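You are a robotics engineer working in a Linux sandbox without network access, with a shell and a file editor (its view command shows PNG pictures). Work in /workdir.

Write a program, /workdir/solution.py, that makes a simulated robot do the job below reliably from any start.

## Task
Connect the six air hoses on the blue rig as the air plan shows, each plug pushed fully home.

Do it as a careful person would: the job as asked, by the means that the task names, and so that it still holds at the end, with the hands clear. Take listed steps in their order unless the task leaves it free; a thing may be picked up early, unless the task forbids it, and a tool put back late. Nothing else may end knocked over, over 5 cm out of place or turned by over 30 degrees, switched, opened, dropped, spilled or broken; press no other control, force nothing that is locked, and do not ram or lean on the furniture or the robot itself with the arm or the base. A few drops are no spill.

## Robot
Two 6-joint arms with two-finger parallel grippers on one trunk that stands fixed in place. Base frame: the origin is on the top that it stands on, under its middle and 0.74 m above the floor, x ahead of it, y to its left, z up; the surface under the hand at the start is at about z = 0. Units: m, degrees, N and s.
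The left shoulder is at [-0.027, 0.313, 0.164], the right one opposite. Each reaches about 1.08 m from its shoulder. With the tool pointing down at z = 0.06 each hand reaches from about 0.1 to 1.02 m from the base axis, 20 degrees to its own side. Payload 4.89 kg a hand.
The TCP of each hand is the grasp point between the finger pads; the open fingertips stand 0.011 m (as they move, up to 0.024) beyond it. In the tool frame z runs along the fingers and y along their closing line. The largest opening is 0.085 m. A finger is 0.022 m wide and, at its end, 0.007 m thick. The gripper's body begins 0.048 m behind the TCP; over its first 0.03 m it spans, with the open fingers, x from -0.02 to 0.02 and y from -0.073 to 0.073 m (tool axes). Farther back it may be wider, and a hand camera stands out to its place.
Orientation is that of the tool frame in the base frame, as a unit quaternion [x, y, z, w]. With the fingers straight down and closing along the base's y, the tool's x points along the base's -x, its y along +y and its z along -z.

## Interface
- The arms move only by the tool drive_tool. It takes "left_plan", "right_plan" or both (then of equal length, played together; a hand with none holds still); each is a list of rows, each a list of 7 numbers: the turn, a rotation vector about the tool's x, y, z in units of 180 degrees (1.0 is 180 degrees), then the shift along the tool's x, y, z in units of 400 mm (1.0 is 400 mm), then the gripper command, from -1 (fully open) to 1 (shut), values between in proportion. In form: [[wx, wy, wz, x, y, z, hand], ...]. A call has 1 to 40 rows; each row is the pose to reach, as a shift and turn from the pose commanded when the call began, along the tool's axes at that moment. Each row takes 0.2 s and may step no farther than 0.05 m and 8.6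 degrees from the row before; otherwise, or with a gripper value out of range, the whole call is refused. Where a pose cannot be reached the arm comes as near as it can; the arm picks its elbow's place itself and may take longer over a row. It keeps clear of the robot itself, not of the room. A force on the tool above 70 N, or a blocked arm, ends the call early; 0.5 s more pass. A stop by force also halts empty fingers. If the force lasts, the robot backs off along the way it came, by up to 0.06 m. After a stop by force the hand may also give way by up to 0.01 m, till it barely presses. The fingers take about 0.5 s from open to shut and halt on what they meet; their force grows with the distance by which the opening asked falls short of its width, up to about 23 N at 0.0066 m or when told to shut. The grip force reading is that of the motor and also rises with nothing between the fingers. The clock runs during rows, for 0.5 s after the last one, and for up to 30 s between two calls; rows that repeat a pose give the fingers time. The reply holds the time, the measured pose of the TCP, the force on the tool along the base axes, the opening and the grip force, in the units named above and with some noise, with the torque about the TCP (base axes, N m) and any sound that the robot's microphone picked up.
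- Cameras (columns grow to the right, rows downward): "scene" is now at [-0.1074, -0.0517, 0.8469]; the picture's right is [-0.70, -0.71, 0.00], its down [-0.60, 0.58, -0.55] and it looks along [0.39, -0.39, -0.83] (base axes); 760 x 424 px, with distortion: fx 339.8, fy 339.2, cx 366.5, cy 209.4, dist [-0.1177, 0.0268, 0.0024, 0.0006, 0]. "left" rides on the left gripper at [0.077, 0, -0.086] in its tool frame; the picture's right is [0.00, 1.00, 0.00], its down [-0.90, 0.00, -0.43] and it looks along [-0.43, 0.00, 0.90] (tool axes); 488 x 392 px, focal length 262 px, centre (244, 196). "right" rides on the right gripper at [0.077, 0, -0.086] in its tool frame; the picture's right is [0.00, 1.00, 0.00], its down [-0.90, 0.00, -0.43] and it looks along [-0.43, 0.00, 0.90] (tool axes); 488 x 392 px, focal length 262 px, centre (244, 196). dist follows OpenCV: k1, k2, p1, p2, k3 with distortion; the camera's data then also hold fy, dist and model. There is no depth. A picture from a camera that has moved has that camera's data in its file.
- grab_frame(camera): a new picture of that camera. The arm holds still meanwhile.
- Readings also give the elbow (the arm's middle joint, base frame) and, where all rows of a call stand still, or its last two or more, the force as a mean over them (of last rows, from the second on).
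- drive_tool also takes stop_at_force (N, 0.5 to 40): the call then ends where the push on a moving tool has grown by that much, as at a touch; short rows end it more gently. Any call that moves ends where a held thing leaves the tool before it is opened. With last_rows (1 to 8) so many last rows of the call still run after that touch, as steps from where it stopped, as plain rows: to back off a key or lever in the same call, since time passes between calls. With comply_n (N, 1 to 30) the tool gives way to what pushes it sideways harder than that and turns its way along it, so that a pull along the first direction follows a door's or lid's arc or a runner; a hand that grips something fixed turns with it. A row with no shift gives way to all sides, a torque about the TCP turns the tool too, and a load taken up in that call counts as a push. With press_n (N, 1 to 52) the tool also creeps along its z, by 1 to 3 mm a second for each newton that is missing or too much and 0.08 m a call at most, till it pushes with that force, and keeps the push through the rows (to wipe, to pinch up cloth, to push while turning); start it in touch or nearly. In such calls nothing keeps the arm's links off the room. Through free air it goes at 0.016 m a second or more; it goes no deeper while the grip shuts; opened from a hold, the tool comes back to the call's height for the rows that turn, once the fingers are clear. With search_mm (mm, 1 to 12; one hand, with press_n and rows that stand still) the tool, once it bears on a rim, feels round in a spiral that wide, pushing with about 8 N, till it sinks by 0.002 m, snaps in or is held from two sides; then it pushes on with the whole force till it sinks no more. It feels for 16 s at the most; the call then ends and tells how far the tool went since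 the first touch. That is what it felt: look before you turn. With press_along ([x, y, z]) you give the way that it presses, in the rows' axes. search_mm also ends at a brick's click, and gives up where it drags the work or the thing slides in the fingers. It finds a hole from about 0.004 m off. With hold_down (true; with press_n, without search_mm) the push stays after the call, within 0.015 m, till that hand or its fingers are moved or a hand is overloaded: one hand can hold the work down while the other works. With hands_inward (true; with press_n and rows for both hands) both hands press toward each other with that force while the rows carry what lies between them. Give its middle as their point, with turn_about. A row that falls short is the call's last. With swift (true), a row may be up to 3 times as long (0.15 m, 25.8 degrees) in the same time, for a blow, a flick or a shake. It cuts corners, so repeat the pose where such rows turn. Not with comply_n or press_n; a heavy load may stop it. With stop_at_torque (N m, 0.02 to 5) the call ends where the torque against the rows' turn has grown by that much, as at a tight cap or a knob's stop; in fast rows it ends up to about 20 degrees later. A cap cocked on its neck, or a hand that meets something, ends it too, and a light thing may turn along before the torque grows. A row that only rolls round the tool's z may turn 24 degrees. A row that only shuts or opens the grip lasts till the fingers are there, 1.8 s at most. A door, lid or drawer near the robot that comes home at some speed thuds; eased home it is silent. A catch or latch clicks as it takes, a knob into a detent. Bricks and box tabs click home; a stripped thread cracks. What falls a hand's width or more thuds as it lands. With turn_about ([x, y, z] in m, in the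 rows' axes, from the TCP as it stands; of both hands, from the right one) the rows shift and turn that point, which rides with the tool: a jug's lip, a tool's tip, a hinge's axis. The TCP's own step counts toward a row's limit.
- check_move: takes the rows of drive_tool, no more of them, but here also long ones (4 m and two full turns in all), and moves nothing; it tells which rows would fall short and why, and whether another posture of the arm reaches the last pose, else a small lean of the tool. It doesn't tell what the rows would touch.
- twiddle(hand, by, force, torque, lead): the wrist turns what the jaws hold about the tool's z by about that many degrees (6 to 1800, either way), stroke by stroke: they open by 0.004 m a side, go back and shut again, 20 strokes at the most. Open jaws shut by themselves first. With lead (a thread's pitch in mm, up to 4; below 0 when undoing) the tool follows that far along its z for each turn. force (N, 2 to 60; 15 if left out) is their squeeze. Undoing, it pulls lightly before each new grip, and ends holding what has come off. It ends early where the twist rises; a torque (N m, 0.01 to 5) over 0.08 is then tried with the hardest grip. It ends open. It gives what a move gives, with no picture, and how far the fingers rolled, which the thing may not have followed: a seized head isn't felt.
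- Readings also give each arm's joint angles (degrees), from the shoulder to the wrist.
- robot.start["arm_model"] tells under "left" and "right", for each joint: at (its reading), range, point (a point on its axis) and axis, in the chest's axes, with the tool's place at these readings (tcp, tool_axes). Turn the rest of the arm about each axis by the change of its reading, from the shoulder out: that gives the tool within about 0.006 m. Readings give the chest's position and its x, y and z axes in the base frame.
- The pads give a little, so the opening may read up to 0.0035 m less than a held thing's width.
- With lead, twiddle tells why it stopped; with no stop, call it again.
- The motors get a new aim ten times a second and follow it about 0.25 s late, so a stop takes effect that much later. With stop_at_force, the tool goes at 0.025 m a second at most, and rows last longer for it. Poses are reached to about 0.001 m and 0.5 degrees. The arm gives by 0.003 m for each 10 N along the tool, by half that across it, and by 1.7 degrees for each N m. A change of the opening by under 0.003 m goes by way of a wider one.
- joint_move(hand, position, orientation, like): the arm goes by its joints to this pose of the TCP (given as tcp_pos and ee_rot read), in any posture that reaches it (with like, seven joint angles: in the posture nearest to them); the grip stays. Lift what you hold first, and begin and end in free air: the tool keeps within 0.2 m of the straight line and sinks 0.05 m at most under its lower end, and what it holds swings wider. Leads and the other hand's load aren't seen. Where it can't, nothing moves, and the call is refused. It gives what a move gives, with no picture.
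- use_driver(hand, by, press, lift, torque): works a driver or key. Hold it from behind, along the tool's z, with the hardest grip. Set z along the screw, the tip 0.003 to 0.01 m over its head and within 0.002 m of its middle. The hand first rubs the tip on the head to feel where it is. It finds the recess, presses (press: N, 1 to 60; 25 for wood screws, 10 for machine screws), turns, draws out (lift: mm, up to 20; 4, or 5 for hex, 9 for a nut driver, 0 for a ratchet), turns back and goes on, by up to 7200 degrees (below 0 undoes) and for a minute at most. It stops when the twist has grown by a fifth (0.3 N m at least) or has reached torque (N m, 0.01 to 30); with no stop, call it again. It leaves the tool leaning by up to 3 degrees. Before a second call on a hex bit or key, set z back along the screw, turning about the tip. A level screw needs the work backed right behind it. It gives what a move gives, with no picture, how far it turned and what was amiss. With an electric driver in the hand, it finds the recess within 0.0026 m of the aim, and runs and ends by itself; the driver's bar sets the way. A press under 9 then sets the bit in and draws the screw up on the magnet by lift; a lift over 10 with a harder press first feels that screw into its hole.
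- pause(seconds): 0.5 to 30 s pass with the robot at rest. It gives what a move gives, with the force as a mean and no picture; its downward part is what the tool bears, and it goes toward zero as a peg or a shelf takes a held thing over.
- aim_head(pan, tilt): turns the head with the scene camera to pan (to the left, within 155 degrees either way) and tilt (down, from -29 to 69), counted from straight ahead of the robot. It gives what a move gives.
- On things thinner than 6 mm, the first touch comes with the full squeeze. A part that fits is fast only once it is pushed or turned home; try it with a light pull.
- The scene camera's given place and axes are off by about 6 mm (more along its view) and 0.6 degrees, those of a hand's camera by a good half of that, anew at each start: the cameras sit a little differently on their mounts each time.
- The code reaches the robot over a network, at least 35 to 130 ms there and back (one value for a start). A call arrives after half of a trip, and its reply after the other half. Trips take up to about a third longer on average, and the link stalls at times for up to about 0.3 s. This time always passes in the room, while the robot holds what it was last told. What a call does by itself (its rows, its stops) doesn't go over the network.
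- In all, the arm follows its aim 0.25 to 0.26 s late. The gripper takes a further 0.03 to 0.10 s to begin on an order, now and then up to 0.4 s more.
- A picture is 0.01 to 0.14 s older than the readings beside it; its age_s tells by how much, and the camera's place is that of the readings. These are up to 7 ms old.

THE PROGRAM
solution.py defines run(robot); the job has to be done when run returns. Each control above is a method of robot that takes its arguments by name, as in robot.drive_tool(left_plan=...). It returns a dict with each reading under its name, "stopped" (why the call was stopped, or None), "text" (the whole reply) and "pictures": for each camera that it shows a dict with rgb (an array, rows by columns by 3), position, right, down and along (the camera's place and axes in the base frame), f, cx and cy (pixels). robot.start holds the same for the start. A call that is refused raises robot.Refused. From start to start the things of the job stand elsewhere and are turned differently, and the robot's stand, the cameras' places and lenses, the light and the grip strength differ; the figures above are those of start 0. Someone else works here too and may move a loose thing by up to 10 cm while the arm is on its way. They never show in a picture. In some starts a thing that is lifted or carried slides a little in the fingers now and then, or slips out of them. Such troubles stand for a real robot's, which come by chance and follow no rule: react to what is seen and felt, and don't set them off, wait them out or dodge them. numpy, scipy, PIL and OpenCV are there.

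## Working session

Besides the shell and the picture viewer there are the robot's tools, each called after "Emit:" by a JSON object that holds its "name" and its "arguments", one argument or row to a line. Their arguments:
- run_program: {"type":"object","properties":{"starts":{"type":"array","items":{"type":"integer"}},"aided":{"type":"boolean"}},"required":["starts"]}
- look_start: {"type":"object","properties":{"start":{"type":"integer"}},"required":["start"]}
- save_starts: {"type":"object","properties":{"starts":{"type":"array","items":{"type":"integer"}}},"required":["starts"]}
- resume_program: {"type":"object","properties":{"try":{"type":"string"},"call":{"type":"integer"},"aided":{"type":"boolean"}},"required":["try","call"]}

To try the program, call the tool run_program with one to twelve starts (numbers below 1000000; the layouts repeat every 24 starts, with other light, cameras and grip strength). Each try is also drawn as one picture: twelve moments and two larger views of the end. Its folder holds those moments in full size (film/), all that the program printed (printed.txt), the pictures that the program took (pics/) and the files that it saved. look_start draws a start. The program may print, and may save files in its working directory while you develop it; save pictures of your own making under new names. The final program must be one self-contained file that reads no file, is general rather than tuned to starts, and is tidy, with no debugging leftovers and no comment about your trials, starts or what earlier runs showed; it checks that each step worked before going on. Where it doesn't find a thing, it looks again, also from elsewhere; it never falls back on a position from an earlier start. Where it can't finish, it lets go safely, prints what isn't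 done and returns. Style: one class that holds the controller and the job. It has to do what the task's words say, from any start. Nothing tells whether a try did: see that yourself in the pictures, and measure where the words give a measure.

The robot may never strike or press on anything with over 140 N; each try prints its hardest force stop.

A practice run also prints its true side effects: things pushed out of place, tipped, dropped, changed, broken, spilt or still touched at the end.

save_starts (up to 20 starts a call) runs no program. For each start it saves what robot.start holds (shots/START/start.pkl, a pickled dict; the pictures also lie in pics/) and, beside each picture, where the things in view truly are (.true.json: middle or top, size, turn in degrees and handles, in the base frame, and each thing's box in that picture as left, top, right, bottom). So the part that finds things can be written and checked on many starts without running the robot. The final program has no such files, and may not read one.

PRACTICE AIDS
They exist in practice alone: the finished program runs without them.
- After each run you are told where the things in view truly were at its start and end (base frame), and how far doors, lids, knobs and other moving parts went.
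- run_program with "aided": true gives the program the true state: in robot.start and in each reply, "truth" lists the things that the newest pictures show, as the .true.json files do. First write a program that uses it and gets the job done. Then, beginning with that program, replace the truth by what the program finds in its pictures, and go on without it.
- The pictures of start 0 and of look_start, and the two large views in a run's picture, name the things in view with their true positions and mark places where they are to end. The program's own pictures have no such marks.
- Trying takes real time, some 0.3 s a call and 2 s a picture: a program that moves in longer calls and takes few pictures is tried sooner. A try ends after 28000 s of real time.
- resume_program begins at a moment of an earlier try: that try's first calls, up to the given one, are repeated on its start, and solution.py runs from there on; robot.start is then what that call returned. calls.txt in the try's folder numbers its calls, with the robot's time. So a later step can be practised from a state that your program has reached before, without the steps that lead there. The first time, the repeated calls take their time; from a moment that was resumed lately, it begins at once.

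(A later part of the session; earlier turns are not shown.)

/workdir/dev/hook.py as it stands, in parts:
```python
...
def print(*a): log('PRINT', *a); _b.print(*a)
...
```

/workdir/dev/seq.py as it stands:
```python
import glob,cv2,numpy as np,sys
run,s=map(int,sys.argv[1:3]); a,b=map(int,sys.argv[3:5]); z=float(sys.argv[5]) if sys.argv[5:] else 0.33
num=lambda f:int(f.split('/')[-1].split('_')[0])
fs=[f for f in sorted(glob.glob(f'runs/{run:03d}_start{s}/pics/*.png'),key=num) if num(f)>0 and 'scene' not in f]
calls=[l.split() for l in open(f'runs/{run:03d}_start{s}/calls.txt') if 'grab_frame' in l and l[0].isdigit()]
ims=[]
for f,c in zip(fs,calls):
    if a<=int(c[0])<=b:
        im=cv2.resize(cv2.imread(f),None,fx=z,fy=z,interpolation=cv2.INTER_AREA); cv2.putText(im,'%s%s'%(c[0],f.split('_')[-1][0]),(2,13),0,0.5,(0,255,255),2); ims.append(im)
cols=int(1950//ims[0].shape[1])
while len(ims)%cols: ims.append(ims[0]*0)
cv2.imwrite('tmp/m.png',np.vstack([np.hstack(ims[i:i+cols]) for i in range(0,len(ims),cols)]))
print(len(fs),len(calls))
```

```bash
cd /workdir && ls -d runs/04[3-8]* | tr '\n' ' '; echo; d=$(ls -d runs/045* | head -1); ls $d | head -20; sed -n 1,60p $d/printed.txt | cut -c1-220; cat dev/hook.py | head -120
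```

```text
runs/043_start0 runs/043_start10 runs/043_start11 runs/043_start12 runs/043_start15 runs/043_start16 runs/043_start18 runs/043_start19 runs/043_start20 runs/043_start3 runs/043_start5 runs/043_start8 runs/044_start0 runs/044_start11 runs/044_start12 runs/044_start3 runs/044_start8 runs/045_start24 runs/045_start27 runs/045_start32 runs/045_start34 runs/045_start36 runs/045_start39 runs/045_start40 runs/045_start42 runs/045_start43 runs/045_start44 runs/045_start46 runs/045_start47 runs/046_start48 runs/046_start49 runs/046_start50 runs/046_start51 runs/046_start52 runs/046_start53 runs/046_start54 runs/046_start55 runs/046_start56 runs/046_start57 runs/046_start58 runs/046_start59 runs/047_start50 runs/048_start50 
calls.txt
data.pkl
film
film.png
log.txt
pics
printed.txt
solution.py
state0103.pkl
state0112.pkl
state0126.pkl
state0138.pkl
state0153.pkl
state0170.pkl
state0178.pkl
state0188.pkl
state0202.pkl
state0214.pkl
state0229.pkl
state0242.pkl
the blue hose was missed; trying again
no free way for the right arm; it stays where it is
all six hoses are connected


# ---- development only
import builtins as _b, time as _time, pickle as _pickle
_LOG = open('log.txt', 'w')
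def log(*a): _b.print(*a, file=_LOG, flush=True)
np.set_printoptions(precision=4, suppress=True, linewidth=200)
class Spy:
    last = None
    def __init__(s, robot):
        s.r, s.start, s.Refused, s.n, s.truth, s.t0 = robot, robot.start, robot.Refused, 0, robot.start.get('truth'), _time.time()
    def __getattr__(s, name):
        f = getattr(s.r, name)
        def call(**k):
            t = _time.time(); r = f(**k); s.n += 1
            if name == 'grab_frame':
                s.truth = r.get('truth'); h = k['camera']
                if h + '_tcp_pos' in r and s.last and np.linalg.norm(np.subtract(r[h + '_tcp_pos'], s.last[h + '_tcp_pos'])) > 0.0007: log('   LAG', np.subtract(r[h + '_tcp_pos'], s.last[h + '_tcp_pos']))
            elif name == 'drive_tool':
                h = 'left' if 'left_plan' in k else 'right'; s.last = r
                odd = [x[:60] for x in (r['stopped'], r.get('heard'), *[q for q in r if 'out of reach' in q]) if x]
                F = r.get(h + '_mean force', r[h + '_contact_force'])
                if (odd or np.linalg.norm(F) > 3 or VERBOSE) and k.get('stop_at_force') not in (3, 22) and not 3 < k.get('stop_at_force', 0) < 5.9:
                    log('   #%d %s rows %d t %.0f F %s gap %s %s %s' % (s.n, h, len(k[h + '_plan']), r['time'], F, r[h + '_finger_gap'], {a: b for a, b in k.items() if a[-5:] != '_plan' and a != 'press_along'} or '', odd or ''))
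            return r
        return call
VERBOSE = False
_drive = HoseJob.drive
def drive(s, poses, **o):
    ok = _drive(s, poses, **o); hand = next(iter(poses)); points, rots = poses[hand]
    if s.state['stopped'] and ('blocked' in s.state['stopped'] or 'passed' in s.state['stopped']):
        q = inverse(hand, *s.pose(hand)); log('BLOCK', s.state['stopped'][:200], '| q', np.degrees(q).round(1), 'tcp', s.pose(hand)[0], 'aim', points[-1], 'margins', s.margins(hand, q)[:11].round(3), 'other', np.degrees(s.joints(HANDS[hand == 'left'])).round(0))
    short = [k for k in s.state if 'out of reach' in k]
    if short:
        log('SHORT', [l for l in s.state['text'].split('\n') if 'reach' in l])
        for h in poses: q = inverse(h, *s.pose(h)); log('  ', h, np.degrees(q).round(), s.margins(h, q)[:11].round(3))
    return ok
HoseJob.drive = drive

def _wrap(name, fmt):
    f = getattr(HoseJob, name)
    def g(s, *a, **k):
        t = _time.process_time()
        try: r = f(s, *a, **k)
        except Failed as e:
            log(' !', name, 'failed:', e); raise
        log(' ', name, '#%d' % s.robot.n, fmt(s, r, *a), '(%.0f s)' % (_time.process_time() - t)); return r
    setattr(HoseJob, name, g)
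def show(o):
    return '%s %s lean%.0f f%+.0f c%.2f%s from%.0f' % (o.hand[0], o.part, np.degrees(np.arcsin(o.axes[2, 2])), np.sign(o.axes[2, 0]), o.cost, '' if o.ready else ' UNREADY', np.degrees(np.arctan2(-(o.frame @ o.axes)[1, 2], -(o.frame @ o.axes)[0, 2])) % 360)
def where(s):
    t = []
    for h, hold in s.held.items():
        p, ax = s.held_pose(hold, s.joints(h)); t.append('%s %s %s' % (h[0], p.round(3), ax[:, 2].round(2)))
    return ' '.join(t)
def tru(s, c):
    return [(np.array(t.get('middle', t.get('top'))), t.get('turn')) for t in (s.robot.truth or []) if t['name'] == c + ' hose plug']
def plugs_text(ps): return ' | '.join('%s %s %.2f' % (p.shoulder, p.along.round(2), p.score) for p in ps)
_wrap('find_plugs', lambda s, r, c, *a: '%s: %s' % (c, plugs_text(r)))
_wrap('choose_pick', lambda s, r, h, c, v: '%s %s' % (c, r and show(r) + ' fitter ' + r.fitter))
_wrap('carry', lambda s, r, e: 'c%.2f (%d of %d) %s %s twist %.0f' % (r[0], [x is r for x in e].index(True), len(e), r[2:] or '', where(s), np.degrees(s.twist)))
_wrap('take', lambda s, r, o, v: '%s gap %s' % (show(o), s.state[o.hand + '_finger_gap']))
_wrap('push_home', lambda s, r, o, p: '%s %s' % (p, r))
_offer = HoseJob.sight_offer
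def sight_offer(s, hold):
    e = s.loose[hold.plug.colour]; r = _offer(s, hold); p = s.loose[hold.plug.colour]
    log('  offer', 'inward z %.2f' % (s.held_pose(hold, s.joints(hold.hand))[1] @ hold.inward)[2], 'error', (p.shoulder - e.shoulder).round(3), 'angle %.0f' % np.degrees(np.arccos(min(p.along @ e.along, 1))), len(r)); return r
HoseJob.sight_offer = sight_offer
_wrap('calibrate', lambda s, r, h: '%s %d %s' % (h, len(r), s.rig_fit.get(h)))
_look = HoseJob.look
VIEWS = []
_VF = open('views.pkl', 'wb')
def look(s, c):
    v = _look(s, c); v.truth = s.robot.truth; v.n = s.robot.n; VIEWS.append(SimpleNamespace(n=v.n)); _pickle.dump(slim(v), _VF); _VF.flush(); return v
HoseJob.look = look
def dump(j):
    _pickle.dump(dict(rig=j.rig, fit=j.rig_fit, mount=j.mount, white=j.white), open('data.pkl', 'wb'))
def dangle(s, hand, colour, port, tag):
    s.look(hand); home = s.port(port, hand)
    log('   ', tag, 'tcp', s.pose(hand)[0] - home, [(np.array(t['centre']) - home).round(3).tolist() + [t['yaw'], t['tilt']] for t in s.robot.truth or [] if t['name'] == colour + ' hose plug'],
        [(np.array(t['corners']) - home).round(3).tolist() for t in s.robot.truth or [] if t['name'] == colour + ' air hose'])

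def true_plugs(s, colour, ref=0):
    return [(np.array(t['centre']) - ref).round(3).tolist() + [t['yaw'], t['tilt']] for t in s.robot.truth or [] if t['name'] == colour + ' hose plug']
_wrap('sight_plug', lambda s, r, h, c, *a: '%s truth %s' % (r and [v.n for v in r], true_plugs(s, c)))
_wrap('sight_lying', lambda s, r, c: 'truth %s' % true_plugs(s, c))
_inspect = HoseJob.inspect
def inspect(s):
    log('== inspect #%d' % s.robot.n); save_state(s); n = len(VIEWS); seated = dict(s.seated); _inspect(s)
    log('CHECK', [k for k in seated if k not in s.seated], 'views', [v.n for v in VIEWS[n:]], true_heights(s))
HoseJob.inspect = inspect
_find_hole = HoseJob.find_hole
def find_hole(s, hand, over, axes):
    T = []; d = s.drive
    def spy(*a, **k):
        r = d(*a, **k); T.append(((s.aim[hand][0] - over) @ axes * 1000).round(1).tolist()); return r
    s.drive = spy
    try: ok = _find_hole(s, hand, over, axes)
    finally: del s.drive
    hold = s.held[hand]; port = min(PLAN[hold.plug.colour], key=lambda n: np.linalg.norm(s.port(n)[:2] - (over - axes @ hold.at)[:2]))
    tw = unit((s.port(twin_port(port)) - s.port(port)) * LEVEL); i = axes @ hold.inward
    log('PECK', port, show(hold), ok, T, 'alpha %.0f/%.1f' % (np.degrees(np.arctan2(cross(tw, i)[2], tw @ i)), np.linalg.norm(i)))
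    if not ok: nosnap(s, hand)
    return ok
HoseJob.find_hole = find_hole
def nosnap(s, hand):
    hold = s.held[hand]; p, rot = s.pose(hand); ax = rot @ hold.axes.T; sh = p - ax @ hold.at
    port = min(PLAN[hold.plug.colour], key=lambda n: np.linalg.norm(s.port(n) - sh)); home = s.port(port, hand)
    log('NOSNAP', port, show(hold), 'model shoulder', sh - home, 'F', s.state[hand + '_contact_force'], 'T', s.state[hand + '_wrist_torque'], s.state['stopped'])
    st = s.state; v = s.look(hand); s.state = st; log('    pic', v.n, 'true', true_plugs(s, hold.plug.colour, home))
_press = HoseJob.press
def press(s, hold, level):
    hand = hold.hand; T = []; d = s.drive; z0 = s.aim[hand][0][2]; at0 = hold.at[2]
    def spy(*a, **k):
        r = d(*a, **k)
        if k.get('stop_at_force') == 22: T.append('h %.1f F %.0f%s%s g%.1f' % (1000 * (s.aim[hand][0][2] - level - at0 + hold.at[2]), s.state[hand + '_contact_force'][2], ' stop' * bool(s.state['stopped']), ' SNAP' * s.snapped(), 1000 * s.state[hand + '_finger_gap']))
        return r
    s.drive = spy
    try: ok = _press(s, hold, level)
    finally: del s.drive
```

```bash
cd /workdir && grep -n "    def " src/c_plugs.py src/d_plan.py | cut -d: -f1,2,3 | tr '\n' ';' | sed 's/    def //g; s/src\///g' ; echo; grep -n "def grasps" -A50 src/d_plan.py | cut -d- -f2-; grep -n "def plug_scores" -A32 src/c_plugs.py | cut -d- -f2-; grep -n "def fit_plug" -A45 src/c_plugs.py | cut -d- -f2-
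```

```text
c_plugs.py:4:tint(self, view, colour);c_plugs.py:26:sleeve_votes(self, colour, views, points, blind);c_plugs.py:48:plug_scores(self, colour, views, shoulder, along, blind=0.0);c_plugs.py:76:draw_plug(sight, eye, shoulder, along, blur);c_plugs.py:93:fit_plug(self, colour, views, shoulder, along, prior);c_plugs.py:116:        pose(x);c_plugs.py:119:        errors(x);c_plugs.py:134:lying_prior(lying);c_plugs.py:137:find_plugs(self, colour, views, centre, size, lying, count=6, pointing=-0.4 * UP);c_plugs.py:149:    room(places);c_plugs.py:181:hose_evidence(self, colour, views, points, ways);c_plugs.py:191:trace(self, plug, twin, views);d_plan.py:4:arches(self, but=None, berth=0.007);d_plan.py:10:strewn(self, plug);d_plan.py:19:brushing(hand, q, hoses);d_plan.py:27:pose_costs(self, hand, points, rots, hoses, other=None);d_plan.py:48:ground(self, points);d_plan.py:52:grasps(self, hand, plug, part, hoses, other=None);d_plan.py:70:fit_table(self, hold, port, second);d_plan.py:82:fit_goals(self, hold, helper=None);d_plan.py:106:best_fit_goals(self, hold, *helper);d_plan.py:113:fitting_cost(self, hand, colour, hold=None);d_plan.py:119:clutter(self, option, views);d_plan.py:128:misses(self, option);d_plan.py:133:handles(self, hose);d_plan.py:145:choose_pick(self, hands, colour, views);d_plan.py:173:stem_cost(option);d_plan.py:177:catches(self, hand, plug, hose, other, twist);d_plan.py:202:free_ports(self, colour);d_plan.py:205:connected(self, colour);d_plan.py:208:home(self, colour);d_plan.py:213:held_pose(hold, q);d_plan.py:219:offered(self, hold, q);d_plan.py:230:hose_to(self, plug, q=None);d_plan.py:236:strain(self, moves);d_plan.py:244:move_costs(self, moves, twist, weight);d_plan.py:251:fittings(self, starts, twist, count);d_plan.py:264:poises(self, hold, shoulders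, frames, other=None);d_plan.py:274:waiting_places(self, hold, port);d_plan.py:286:showing_places(self, hold);d_plan.py:298:resting_places(self, hold);d_plan.py:314:meetings(self, hold);d_plan.py:331:partings(self, hold);d_plan.py:347:load_margins(self, hold, q, hanging);d_plan.py:360:hose_margin(self, moves);d_plan.py:372:carry_margins(self, steps, room);d_plan.py:383:lifting(self, hold, q);d_plan.py:399:plan_carry(self, entries);d_plan.py:405:            parted(q);
52:    def grasps(self, hand, plug, part, hoses, other=None):
        """The ways in which a hand can go in to grip this part of a plug."""
        spot = plug.middle - 0.035 * (part == "hose") * plug.along
        height = spot[2] - self.ground(spot)
        depths = (0.012, 0.007) if height > 0.015 else (np.clip(height - 0.001, 0.002, 0.006),)
        grips = [(*grip_pose(part, *grip, depth), 0.3 * (depth < depths[0])) for grip in GRIPS[part] for depth in depths]
        at, axes, shallow = map(np.array, zip(*grips))
        frames = frame(plug.along, UP + [1e-3, 0, 0]) @ frame(UP, heading(np.arange(0, 360, 15)))
        way_in = at[:, None] - np.array([[0], [0.035], [LEAD_IN]]) * axes[:, None, :, 2]
        points, rots = plug.shoulder + way_in @ frames.transpose(0, 2, 1)[:, None], frames[:, None] @ axes
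        costs = self.pose_costs(hand, points, rots[:, :, None], hoses, other) + shallow
        q = inverse(hand, points[:, :, 0], rots)
        return [SimpleNamespace(cost=costs[i, k], hand=hand, plug=plug, part=part, frame=frames[i], at=at[k], axes=axes[k],
                                q=q[i, k], inward=plug.inward @ frames[i], ready=part != "hose", tried=False, turned=False,
                                unseen=0)
                for i, k in np.argwhere(np.isfinite(costs))]

    @remembered
    def fit_table(self, hold, port, second):
        """For each azimuth, the cost of pushing a plug held like this into a port, and the joint angles on the way."""
        home, upright, z = self.port(port, hold.hand), plug_frame(AZIMUTHS), hold.axes[:, 2]
        way = hold.at - np.vstack([np.outer(DESCENT, UP), RELEASE * z, RELEASE * z + 0.07 * unit(UP + z)])
        poses = home + way @ upright.transpose(0, 2, 1), (upright @ hold.axes)[:, None]
        hoses = self.arches(hold.plug.colour)
        hoses += [hindrance(hose_curve(self.port(twin_port(port)), -UP, home, -UP), 1.5)] * second
        costs = self.pose_costs(hold.hand, *poses, hoses) + 0.2 * abs(z[2] - 0.7)
        costs += sum(0.8 * ramp(heading(AZIMUTHS) @ side, 0.7, 1) for name, side in self.blocked if name == port)
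        return costs, np.nan_to_num(inverse(hold.hand, *poses))

    @remembered
    def fit_goals(self, hold, helper=None):
        """Where a hand can go to fit its plug, with a helper's hand waiting near.

        The columns are the cost, the plug's side that faces the hose's other port, the port, and each hand's joint angles.
        """
        hand, colour, rows = hold.hand, hold.plug.colour, []
        for port in self.free_ports(colour):
            costs, way = self.fit_table(hold, port, helper is None)
            usable = np.flatnonzero(costs < costs.min() + 2)
            facing = unit((self.port(twin_port(port)) - self.port(port)) * LEVEL) @ plug_frame(AZIMUTHS)
            if helper is None:
                rows += [(costs[k], facing[k], port, way[k, 0]) for k in usable]
            elif len(usable):
                later = min(np.sort(self.fit_table(usual_hold(hand, colour, "sleeve", grip), twin_port(port), True)[0])[:2].mean()
                            for grip in GRIPS["sleeve"])
                q, waiting = self.waiting_places(helper, port)
                bearings = unit((self.held_pose(helper, q)[0] - self.port(port)) * LEVEL)
                for k in usable[::len(usable) // 15 + 1] if len(q) and np.isfinite(later) else []:
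                    apart = arms_apart(hand, way[k, [0, -1], None], GRASP_GAP, q, GRASP_GAP).min(0)
                    total = costs[k] + later + waiting + ramp(apart, 0.05, 0) + ramp(bearings @ heading(AZIMUTHS[k]), 0.1, 0.9)
                    rows += [(total[i], facing[k], port, way[k, 0], q[i])
48:    def plug_scores(self, colour, views, shoulder, along, blind=0.0):
        """How well plugs at these poses fit the pictures, from 0 to 1."""
        sleeve = ((-0.0045, 0.0054), (0, 0.007), (0.0045, 0.0054), (-0.0105, 0), (0.0105, 0))
        spots = np.array([(t, *side) for side in sleeve for t in (-0.020, -0.012, -0.004)]
                         + [(t, 0, 0.0037) for t in (0.011, 0.018, 0.025)]
                         + [(-0.0285, -0.0015, 0.004), (-0.0285, 0.0015, 0.004), (-0.039, 0, 0.003)])
        total, weights = 0, 0.05
        for view in views:
            across = cross(along, unit(shoulder - view.pos))
            axes = np.stack([along, unit(across), cross(along, unit(across))], -2)
            points = shoulder[..., None, :] + spots @ axes
            pixels = project(view, points)
            like = sample(self.tint(view, colour), pixels)
            rows = like[..., :9].reshape(like.shape[:-1] + (3, 3)).mean(-1)
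            stray = sample(self.tint(view, BESIDE[colour]), pixels[..., 9:18, :])
            fill = 0.5 * rows.mean(-1) + 0.5 * np.minimum(rows[..., 0], rows[..., 2])
            brass = sample(self.tint(view, "brass"), pixels[..., 18:20, :]).mean(-1)
            clear = visible(view, points[..., [0, 1, 18, 15, 16, 17], :], colour)
            steel = sample(self.tint(view, "steel"), pixels[..., 15:18, :]) * (1 - 0.7 * stray[..., 6:])
            steel = (0.5 + (steel - 0.5) * clear[..., 3:]).mean(-1)
            score = (fill * (1 - 0.6 * stray[..., :6].mean(-1)) * ramp(brass, -0.25, 0.7) * ramp(steel, -0.7, 0.6)
                     * ramp(like[..., 20], -2, 0.5))
            seen = clear[..., :3].min(-1) * ramp(np.linalg.norm(across, axis=-1), 0, 0.7)
            weight = np.minimum(0.45 / np.linalg.norm(shoulder - view.pos, axis=-1), 1.5) ** 2
            total, weights = total + weight * seen * score, weights + weight * np.maximum(seen, blind)
        return total / weights

    @staticmethod
    def draw_plug(sight, eye, shoulder, along, blur):
        """Which share of each line of sight meets the plug's stem, sleeve, cone and first bit of hose."""
        cosine = sight @ along
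        sine = np.sqrt(np.maximum(1 - cosine ** 2, 0.02))
        offset = shoulder - eye
93:    def fit_plug(self, colour, views, shoulder, along, prior):
        """Refines a plug's pose against the pictures; prior(shoulder, along) gives further errors to keep small."""
        for softness in (2.0, 0.9):
            patches = []
            for view in views:
                scale = view.lens[0, 0] / max((shoulder - view.pos) @ view.rot[2], 0.05)
                ends = np.clip(project(view, shoulder + np.outer([-0.028, 0.008], along)), -999, 999).round().astype(int)
                area = cv2.line(np.zeros(view.clear.shape, np.uint8), *map(tuple, ends.tolist()), 1, int(0.024 * scale) + 2)
                distance = np.linalg.norm(shoulder - view.pos)
                free = view.clear > 0.9 if colour == "black" else view.to_robot > distance + 0.02
                v, u = np.nonzero(area * free * (view.range > distance - 0.03))
                keep = (u + v) % 2 == 0 if len(u) > 1200 else slice(None)
                u, v = u[keep], v[keep]
                if len(u) < 30:
                    continue
                sight, blur = rays(view, np.stack([u, v], -1)), softness / scale
                weight = 1 - self.draw_plug(sight, view.pos, shoulder + 0.001 * along, along, blur)[0] * (colour == "black")
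                for name in [name for name in self.seated if self.seated[name] == colour]:
                    weight *= ramp(sum(self.draw_plug(sight, view.pos, self.port(name, view.camera), -UP, 0.001)), 0.2, 0.02)
                maps = [self.tint(view, name)[v, u] for name in (colour, BESIDE[colour], "brass")]
                patches.append((view.pos, sight, blur, weight, *maps))
            base, axes = shoulder, frame(along, np.roll(along, 1) + 0.3)

            def pose(x):
                return base + x[:3] * 0.001, unit(axes @ [x[3] * 0.03, x[4] * 0.03, 1])

            def errors(x):
                out = [prior(*pose(x)), 0.02 * x]
                for eye, sight, blur, weight, like, stray, brass in patches:
                    _, sleeve, cone, stub = self.draw_plug(sight, eye, *pose(x), blur)
                    if colour == "yellow":
                        out += [weight * (sleeve + stub + cone - np.maximum(like, brass))]
                    else:
                        excess = (sleeve + stub) * (1 - like) - (1 - sleeve - stub) * stray
                        out += [weight * excess, 0.7 * weight * (cone - brass)]
                return np.concatenate(out)

            shoulder, along = pose(least_squares(errors, np.zeros(5), max_nfev=12, xtol=1e-2, ftol=1e-3).x)
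        return shoulder, along

    @staticmethod
    def lying_prior(lying):
        return lambda shoulder, along: (shoulder[2] + along[2] * np.array([0, -0.024]) - 0.007) / (0.002 if lying else 1.0)

    def find_plugs(self, colour, views, centre, size, lying, count=6, pointing=-0.4 * UP):
        """The plugs of one colour that the pictures show in a box, best first.
```

```bash
cd /workdir && sed -n 120,150p dev/hook.py | cut -c1-260; grep -h "^PRESS\|^CHECK" runs/045_start24/log.txt runs/045_start46/log.txt | cut -c1-300; echo; grep -h "^CHECK" runs/04[0-5]_start*/log.txt | wc -l;  grep -H "^CHECK" runs/04[0-5]_start*/log.txt | grep -E "[ (:](2\.[0-9]|1\.[89]|[3-9]\.[0-9])" | cut -c1-330 | head -30
```

```text
    finally: del s.drive
    log('PRESS from %.1f' % (1000 * (z0 - level)), ' | '.join(T), ok)
    if not ok: nosnap(s, hand)
    return ok
HoseJob.press = press
_wrap('give_way', lambda s, r, h: '%s side %s tool %s' % (h, r.round(2), (r @ s.aim[h][1]).round(2)))
_wrap('search_held', lambda s, r, h: r)
_wrap('give_up', lambda s, r, h: h)
_wrap('set_down', lambda s, r: '')
def true_heights(s):
    out = {}
    for name, c in s.seated.items():
        for t in s.robot.truth or []:
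            e = np.array(t['centre']) - s.port(name) if t['name'] == c + ' hose plug' else np.ones(3)
            if np.hypot(*e[:2]) < 0.005 and e[2] > 0.0016: out[name] = round(e[2] * 1000 - 1, 1)
    return out
def print(*a): log('PRINT', *a); _b.print(*a)
_work = HoseJob.work_on
def work_on(s, c):
    log('==', c, '#%d t %.0f' % (s.robot.n, s.state['time'])); save_state(s)
    try: _work(s, c)
    except Failed as e:
        log(' !! ', e); s.dev_fails = getattr(s, 'dev_fails', 0) + 1
        if s.dev_fails >= MAX_FAILS: raise KeyboardInterrupt
        raise
HoseJob.work_on = work_on
MAX_FAILS = 25
def slim(v): return SimpleNamespace(**{**vars(v), 'maps': {}, 'range': None, 'to_robot': (v.to_robot[::4, ::4] * 127).astype(np.uint8), 'clear': (v.clear * 255).astype(np.uint8)})
def save_state(s):
    d = {k: v for k, v in vars(s).items() if k not in ('robot', 'state', 'overview', 'plans')}
    d['overview'] = [v.n for v in s.overview]
PRESS from 17.3 h -6.4 F 16 SNAP g13.9 | h -5.8 F 20 g13.8 True
PRESS from 17.3 h -3.1 F 22 SNAP g14.2 | h -8.9 F 7 g14.2 True
CHECK [] views [172, 174, 176, 178] {}
PRESS from 16.2 h -6.3 F 17 SNAP g13.8 | h -6.0 F 17 g13.8 True
PRESS from 16.7 h -2.4 F -5 stop SNAP g13.8 | h -6.5 F 16 g13.8 True
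CHECK [] views [244, 246, 248, 250] {}
PRESS from 18.1 h -6.1 F 22 SNAP g14.4 | h -9.3 F 8 g14.0 True
PRESS from 16.8 h -6.1 F 20 SNAP g14.2 | h -6.0 F 15 g14.3 True
CHECK [] views [314, 316, 318, 320] {}
PRESS from 17.9 h -1.8 F 3 stop SNAP g14.0 | h -5.3 F 18 g14.1 True
PRESS from 16.6 h -5.2 F 17 SNAP g14.0 | h -6.7 F 12 g14.0 True
CHECK [] views [390, 392, 394, 396] {}
PRESS from 16.8 h -7.9 F 17 SNAP g14.0 | h -6.3 F 16 g14.0 True
PRESS from 16.9 h -5.6 F 22 SNAP g14.3 | h -6.9 F 15 g13.9 True
CHECK [] views [462, 464, 466, 468] {}
PRESS from 17.9 h -7.6 F 16 SNAP g13.7 | h -6.4 F 15 g13.7 True
PRESS from 17.4 h -7.1 F 19 SNAP g13.6 | h -6.9 F 16 g13.9 True
CHECK [] views [547, 549, 552, 554] {}
PRESS from 16.6 h -5.9 F 20 SNAP g14.2 | h -6.5 F 18 g14.0 True
PRESS from 16.8 h -3.2 F 0 stop SNAP g13.6 | h -2.8 F 1 stop g13.7 True
CHECK [] views [116, 118, 120, 122] {}
PRESS from 18.7 h -3.5 F -5 stop SNAP g13.7 | h -6.7 F 22 g13.5 True
PRESS from 17.0 h -0.9 F -0 stop SNAP g13.3 | h -1.1 F 0 stop g13.7 True
CHECK [] views [192, 194, 196, 198] {}
PRESS from 16.3 h -6.3 F 19 SNAP g14.0 | h -6.8 F 19 g14.1 True
PRESS from 16.3 h 1.5 F 1 stop SNAP g14.0 | h -3.0 F 1 stop g14.3 True
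CHECK [] views [271, 273, 275, 277] {}
PRESS from 17.4 h -2.6 F 22 SNAP g13.9 | h -10.4 F 3 g13.9 True
PRESS from 18.9 h -3.3 F 19 SNAP g14.0 | h -10.0 F 3 g14.2 True
CHECK [] views [343, 345, 347, 349] {}
PRESS from 18.0 h -3.5 F 19 SNAP g14.2 | h -9.6 F 5 g13.9 True
PRESS from 18.6 h 0.1 F 0 stop SNAP g13.4 | h -2.3 F 18 g13.5 True
CHECK [] views [421, 423, 425, 427] {}
PRESS from 17.5 h -2.0 F 0 stop SNAP g14.0 | h 1.0 F 8 stop g8.5 True
PRESS from 17.1 h -4.0 F 0 stop SNAP g13.9 | h 1.7 F 2 stop g13.2 | h 2.3 F 0 stop g8.8 True
CHECK [] views [498, 500, 502, 504] {}

133
```

```bash
cd /workdir && grep -H "^CHECK" runs/0[34]*_start*/log.txt | grep -v "{}" | cut -c1-200 | head -40; echo; grep -h "^PRESS" runs/04[0-8]_start*/log.txt | python3 -c "
import sys,re,collections
L=[l for l in sys.stdin]; print(len(L))
first=[re.findall(r'h (-?[\d.]+) F (-?\d+)( stop)?( SNAP)? g([\d.]+)',l) for l in L]
for l,f in zip(L,first):
    if f and (not f[0][3] or len(f)>2 or float(f[0][0])>0.5): print(l.strip())
" | head -50
```

```text
runs/034_start0/log.txt:CHECK [] views [93, 95, 97, 99] ['orange 0.009/0.108']
runs/034_start0/log.txt:CHECK [] views [151, 153, 155, 157] ['orange 0.016/0.108', 'yellow 0.010/0.094']
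runs/034_start0/log.txt:CHECK [] views [213, 215, 217, 219] ['orange 0.080/0.104', 'yellow 0.006/0.094', 'red 0.017/0.065']
runs/034_start0/log.txt:CHECK [] views [273, 275, 277, 279] ['orange 0.104/0.104', 'yellow 0.008/0.094', 'red 0.012/0.065', 'green 0.013/0.029']
runs/034_start12/log.txt:CHECK [] views [98, 100, 102, 104] ['orange 0.011/0.025']
runs/034_start12/log.txt:CHECK [] views [209, 211, 213, 215] ['orange 0.013/0.022', 'yellow 0.009/0.003']
runs/034_start14/log.txt:CHECK [] views [94, 96, 98, 100] ['orange 0.013/0.097']
runs/034_start14/log.txt:CHECK [] views [153, 155, 157, 159] ['orange 0.012/0.097', 'yellow 0.013/0.002']
runs/034_start14/log.txt:CHECK [] views [213, 215, 217, 219] ['orange 0.008/0.115', 'yellow 0.013/0.002', 'red 0.016/0.016']
runs/034_start14/log.txt:CHECK [] views [279, 281, 283, 285] ['orange 0.039/0.115', 'yellow 0.013/0.002', 'red 0.061/0.016', 'green 0.008/0.100']
runs/034_start2/log.txt:CHECK [] views [96, 98, 100, 102] ['orange 0.013/0.052']
runs/034_start2/log.txt:CHECK [] views [153, 155, 157, 159] ['orange 0.012/0.059', 'yellow 0.014/0.003']
runs/034_start2/log.txt:CHECK [] views [230, 232, 234, 236] ['orange 0.017/0.055', 'yellow 0.015/0.003', 'red 0.018/0.003']
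runs/034_start21/log.txt:CHECK [] views [92, 94, 96, 98] ['orange 0.014/0.020']
runs/034_start21/log.txt:CHECK [] views [154, 156, 158, 160] ['orange 0.010/0.008', 'yellow 0.012/0.002']
runs/034_start21/log.txt:CHECK [] views [213, 215, 217, 219] ['orange 0.009/0.009', 'yellow 0.010/0.002', 'red 0.013/0.016']
runs/034_start6/log.txt:CHECK [] views [109, 111, 113, 115] ['orange 0.002/0.028']
runs/034_start8/log.txt:CHECK [] views [96, 98, 100, 102] ['orange 0.006/0.038']
runs/034_start8/log.txt:CHECK [] views [168, 170, 172, 174] ['orange 0.003/0.046', 'yellow 0.012/0.002']
runs/034_start8/log.txt:CHECK [] views [241, 243, 245, 247] ['orange 0.006/0.043', 'yellow 0.012/0.009', 'red 0.014/0.002']
runs/035_start12/log.txt:CHECK [] views [98, 100, 102, 104] ['orange 0.003/0.021']
runs/035_start12/log.txt:CHECK [] views [176, 178, 180, 182] ['orange 0.003/0.036', 'yellow 0.010/0.002']
runs/035_start12/log.txt:CHECK [] views [539, 541, 543, 545] ['orange 0.003/0.036', 'yellow 0.011/0.002', 'green 0.014/0.008']
runs/035_start12/log.txt:CHECK [] views [623, 625, 627, 629] ['orange 0.002/0.037', 'yellow 0.010/0.002', 'green 0.012/0.004', 'blue 0.012/0.006']
runs/035_start13/log.txt:CHECK [] views [394, 396, 398, 400] ['yellow 0.014/0.003']
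runs/035_start13/log.txt:CHECK [] views [466, 468, 470, 472] ['yellow 0.014/0.061', 'red 0.006/0.003']
runs/035_start13/log.txt:CHECK [] views [564, 566, 568, 570] ['yellow 0.012/0.061', 'red 0.006/0.003', 'green 0.011/0.053']
runs/035_start14/log.txt:CHECK [] views [94, 96, 98, 100] ['orange 0.013/0.025']
runs/035_start14/log.txt:CHECK [] views [150, 152, 154, 156] ['orange 0.015/0.025', 'yellow 0.015/0.002']
runs/035_start14/log.txt:CHECK [] views [207, 209, 211, 213] ['orange 0.015/0.066', 'yellow 0.016/0.007', 'red 0.016/0.011']
runs/035_start17/log.txt:CHECK [] views [101, 103, 105, 107] ['orange 0.014/0.019']
runs/035_start17/log.txt:CHECK [] views [194, 196, 198, 200] ['orange 0.014/0.030', 'yellow 0.017/0.003']
runs/035_start17/log.txt:CHECK [] views [253, 255, 257, 259] ['orange 0.015/0.033', 'yellow 0.013/0.002', 'red 0.020/0.002']
runs/035_start17/log.txt:CHECK [] views [313, 315, 317, 319] ['orange 0.012/0.030', 'yellow 0.013/0.002', 'red 0.018/0.002', 'green 0.010/0.020']
runs/035_start17/log.txt:CHECK [] views [372, 374, 376, 378] ['orange 0.014/0.030', 'yellow 0.015/0.002', 'red 0.017/0.002', 'green 0.014/0.016', 'blue 0.015/0.003']
runs/035_start17/log.txt:CHECK [] views [509, 511, 513, 515] ['orange 0.015/0.031', 'yellow 0.012/0.002', 'red 0.018/0.002', 'green 0.011/0.106', 'blue 0.012/0.061', 'black 0.012/0.107']
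runs/035_start2/log.txt:CHECK [] views [125, 127, 129, 131] ['orange 0.012/0.033']
runs/035_start2/log.txt:CHECK [] views [180, 182, 184, 186] ['orange 0.014/0.033', 'yellow 0.016/0.002']
runs/035_start2/log.txt:CHECK [] views [243, 245, 247, 249] ['orange 0.014/0.032', 'yellow 0.015/0.002', 'red 0.017/0.002']
runs/035_start2/log.txt:CHECK [] views [361, 363, 365, 367] ['orange 0.014/0.032', 'yellow 0.015/0.002', 'red 0.016/0.002', 'green 0.003/0.103']

287
PRESS from 17.6 h 0.6 F 3 stop SNAP g13.5 | h 1.1 F 2 stop g8.5 True
PRESS from 15.6 h 0.6 F 1 stop SNAP g13.4 | h 2.3 F 2 stop g9.0 | h 1.7 F 5 stop g5.3 True
PRESS from 16.3 h 0.3 F 0 stop SNAP g14.0 | h 1.4 F 1 stop g8.6 | h 1.2 F 3 stop g4.8 True
PRESS from 17.0 h 0.8 F 2 stop SNAP g14.0 | h 2.5 F 2 stop g8.7 | h 1.7 F 2 stop g8.1 True
PRESS from 17.9 h 2.0 F 4 stop SNAP g13.8 | h 0.5 F 3 stop g13.7 True
PRESS from 16.0 h -0.6 F 2 stop SNAP g13.8 | h 1.5 F 6 stop g6.5 | h 0.2 F 1 stop g5.8 True
PRESS from 15.9 h -0.1 F 1 stop SNAP g13.9 | h 1.5 F 4 stop g12.9 | h 0.4 F 1 stop g8.8 True
PRESS from 17.7 h 1.0 F 2 stop SNAP g14.2 | h 0.5 F 1 stop g14.0 True
PRESS from 17.1 h 0.7 F 2 stop SNAP g14.0 | h -0.0 F 1 stop g13.9 True
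PRESS from 16.1 h 1.3 F 2 stop SNAP g13.8 | h 1.0 F 2 stop g13.4 True
PRESS from 16.4 h -5.7 F 19 g13.6 False
PRESS from 17.0 h 1.0 F 2 stop SNAP g13.7 | h 0.3 F 1 stop g13.7 True
PRESS from 17.1 h 0.9 F 1 stop SNAP g13.8 | h 0.5 F 1 stop g13.8 True
PRESS from 16.3 h 1.2 F 1 stop SNAP g13.9 | h 2.3 F 2 stop g9.6 | h 1.2 F 2 stop g8.5 True
PRESS from 17.7 h -1.5 F -2 stop SNAP g14.1 | h 1.7 F 2 stop g8.8 | h 2.6 F 5 stop g5.1 True
PRESS from 18.2 h 1.7 F 6 stop SNAP g14.0 | h -2.1 F 2 stop g13.5 True
PRESS from 20.7 h 9.3 F -2 stop g13.4 | h -1.9 F 2 stop SNAP g13.6 True
PRESS from 17.1 h 1.4 F 2 stop SNAP g14.1 | h 1.8 F 3 stop g8.9 | h 2.3 F 4 stop g5.5 True
PRESS from 17.3 h -1.9 F 2 stop SNAP g13.7 | h 1.2 F 9 stop g0.1 | h -1.4 F 6 stop g5.5 True
PRESS from 16.3 h 0.8 F 3 stop SNAP g14.1 | h 1.5 F 2 stop g8.8 | h 2.0 F 6 stop g5.5 True
PRESS from 16.2 h 1.5 F 4 stop SNAP g14.1 | h -2.2 F 16 g13.9 True
PRESS from 17.5 h 1.2 F 0 stop SNAP g14.0 | h 1.6 F 1 stop g14.1 | h 2.7 F 2 stop g9.6 True
PRESS from 16.9 h 3.6 F 1 stop g14.1 | h -2.7 F 17 SNAP g13.5 True
PRESS from 17.9 h 1.1 F 0 stop SNAP g14.0 | h -1.9 F -1 stop g14.1 True
PRESS from 16.3 h 1.5 F 1 stop SNAP g14.0 | h -3.0 F 1 stop g14.3 True
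PRESS from 17.1 h -4.0 F 0 stop SNAP g13.9 | h 1.7 F 2 stop g13.2 | h 2.3 F 0 stop g8.8 True
PRESS from 17.7 h 0.7 F 5 stop SNAP g13.9 | h -3.7 F 18 g14.0 True
PRESS from 18.2 h 4.3 F 8 stop g13.8 | h -1.1 F 6 stop SNAP g13.8 True
```

```bash
cd /workdir && python3 dev/seq.py 49 69 300 345 2>&1 | tail -3; ls runs/049_start69/pics | grep png | sort -n | awk -F_ '$1>=270 && $1<=345' | tr '\n' ' '; sed -n 250,325p runs/049_start69/calls.txt | tr '\n' ';' | sed 's/drive_tool/d/g'
```

```text
107 107
289_right.png 292_right.png 297_right.png 339_right.png 341_right.png 343_right.png 345_right.png 250 781.4 s grab_frame;251 788.9 s d;252 791.1 s d;253 794.8 s d;254 794.8 s grab_frame;255 797.3 s d;256 799.5 s d;257 801.0 s d;258 802.2 s d;259 803.8 s d;260 809.8 s d;261 814.0 s d;262 833.5 s d;263 836.2 s d;264 839.7 s d;265 841.4 s d;266 843.8 s d;267 847.7 s d;268 849.0 s d;269 852.3 s d;270 858.1 s d;271 859.4 s d;272 861.1 s d;273 862.6 s d;274 863.8 s d;275 865.2 s d;276 867.1 s d;277 868.4 s d;278 869.7 s d;279 871.6 s d;280 872.7 s d;281 874.2 s d;282 875.4 s d;283 876.9 s d;284 877.9 s d;285 879.7 s d;286 881.1 s d;287 882.5 s d;288 883.8 s d;289 885.9 s d;290 887.3 s d;291 893.3 s d;292 896.7 s d;293 898.5 s d;294 898.5 s grab_frame;295 901.1 s d;296 901.2 s grab_frame;297 904.6 s d;298 904.7 s grab_frame;299 911.3 s d;300 911.4 s grab_frame;301 921.8 s d;302 925.6 s d;303 925.6 s grab_frame;304 927.6 s d;305 927.7 s grab_frame;306 932.5 s d;307 932.6 s grab_frame;308 935.0 s d;309 937.2 s d;310 938.3 s d;311 951.6 s d;312 964.3 s d;313 970.3 s d;314 970.4 s grab_frame;315 975.7 s d;316 982.5 s d;317 982.5 s grab_frame;318 984.8 s d;319 988.4 s d;320 990.3 s d;321 990.4 s grab_frame;322 992.8 s d;323 995.0 s d;324 996.3 s d;325 1021.1 s d;
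```

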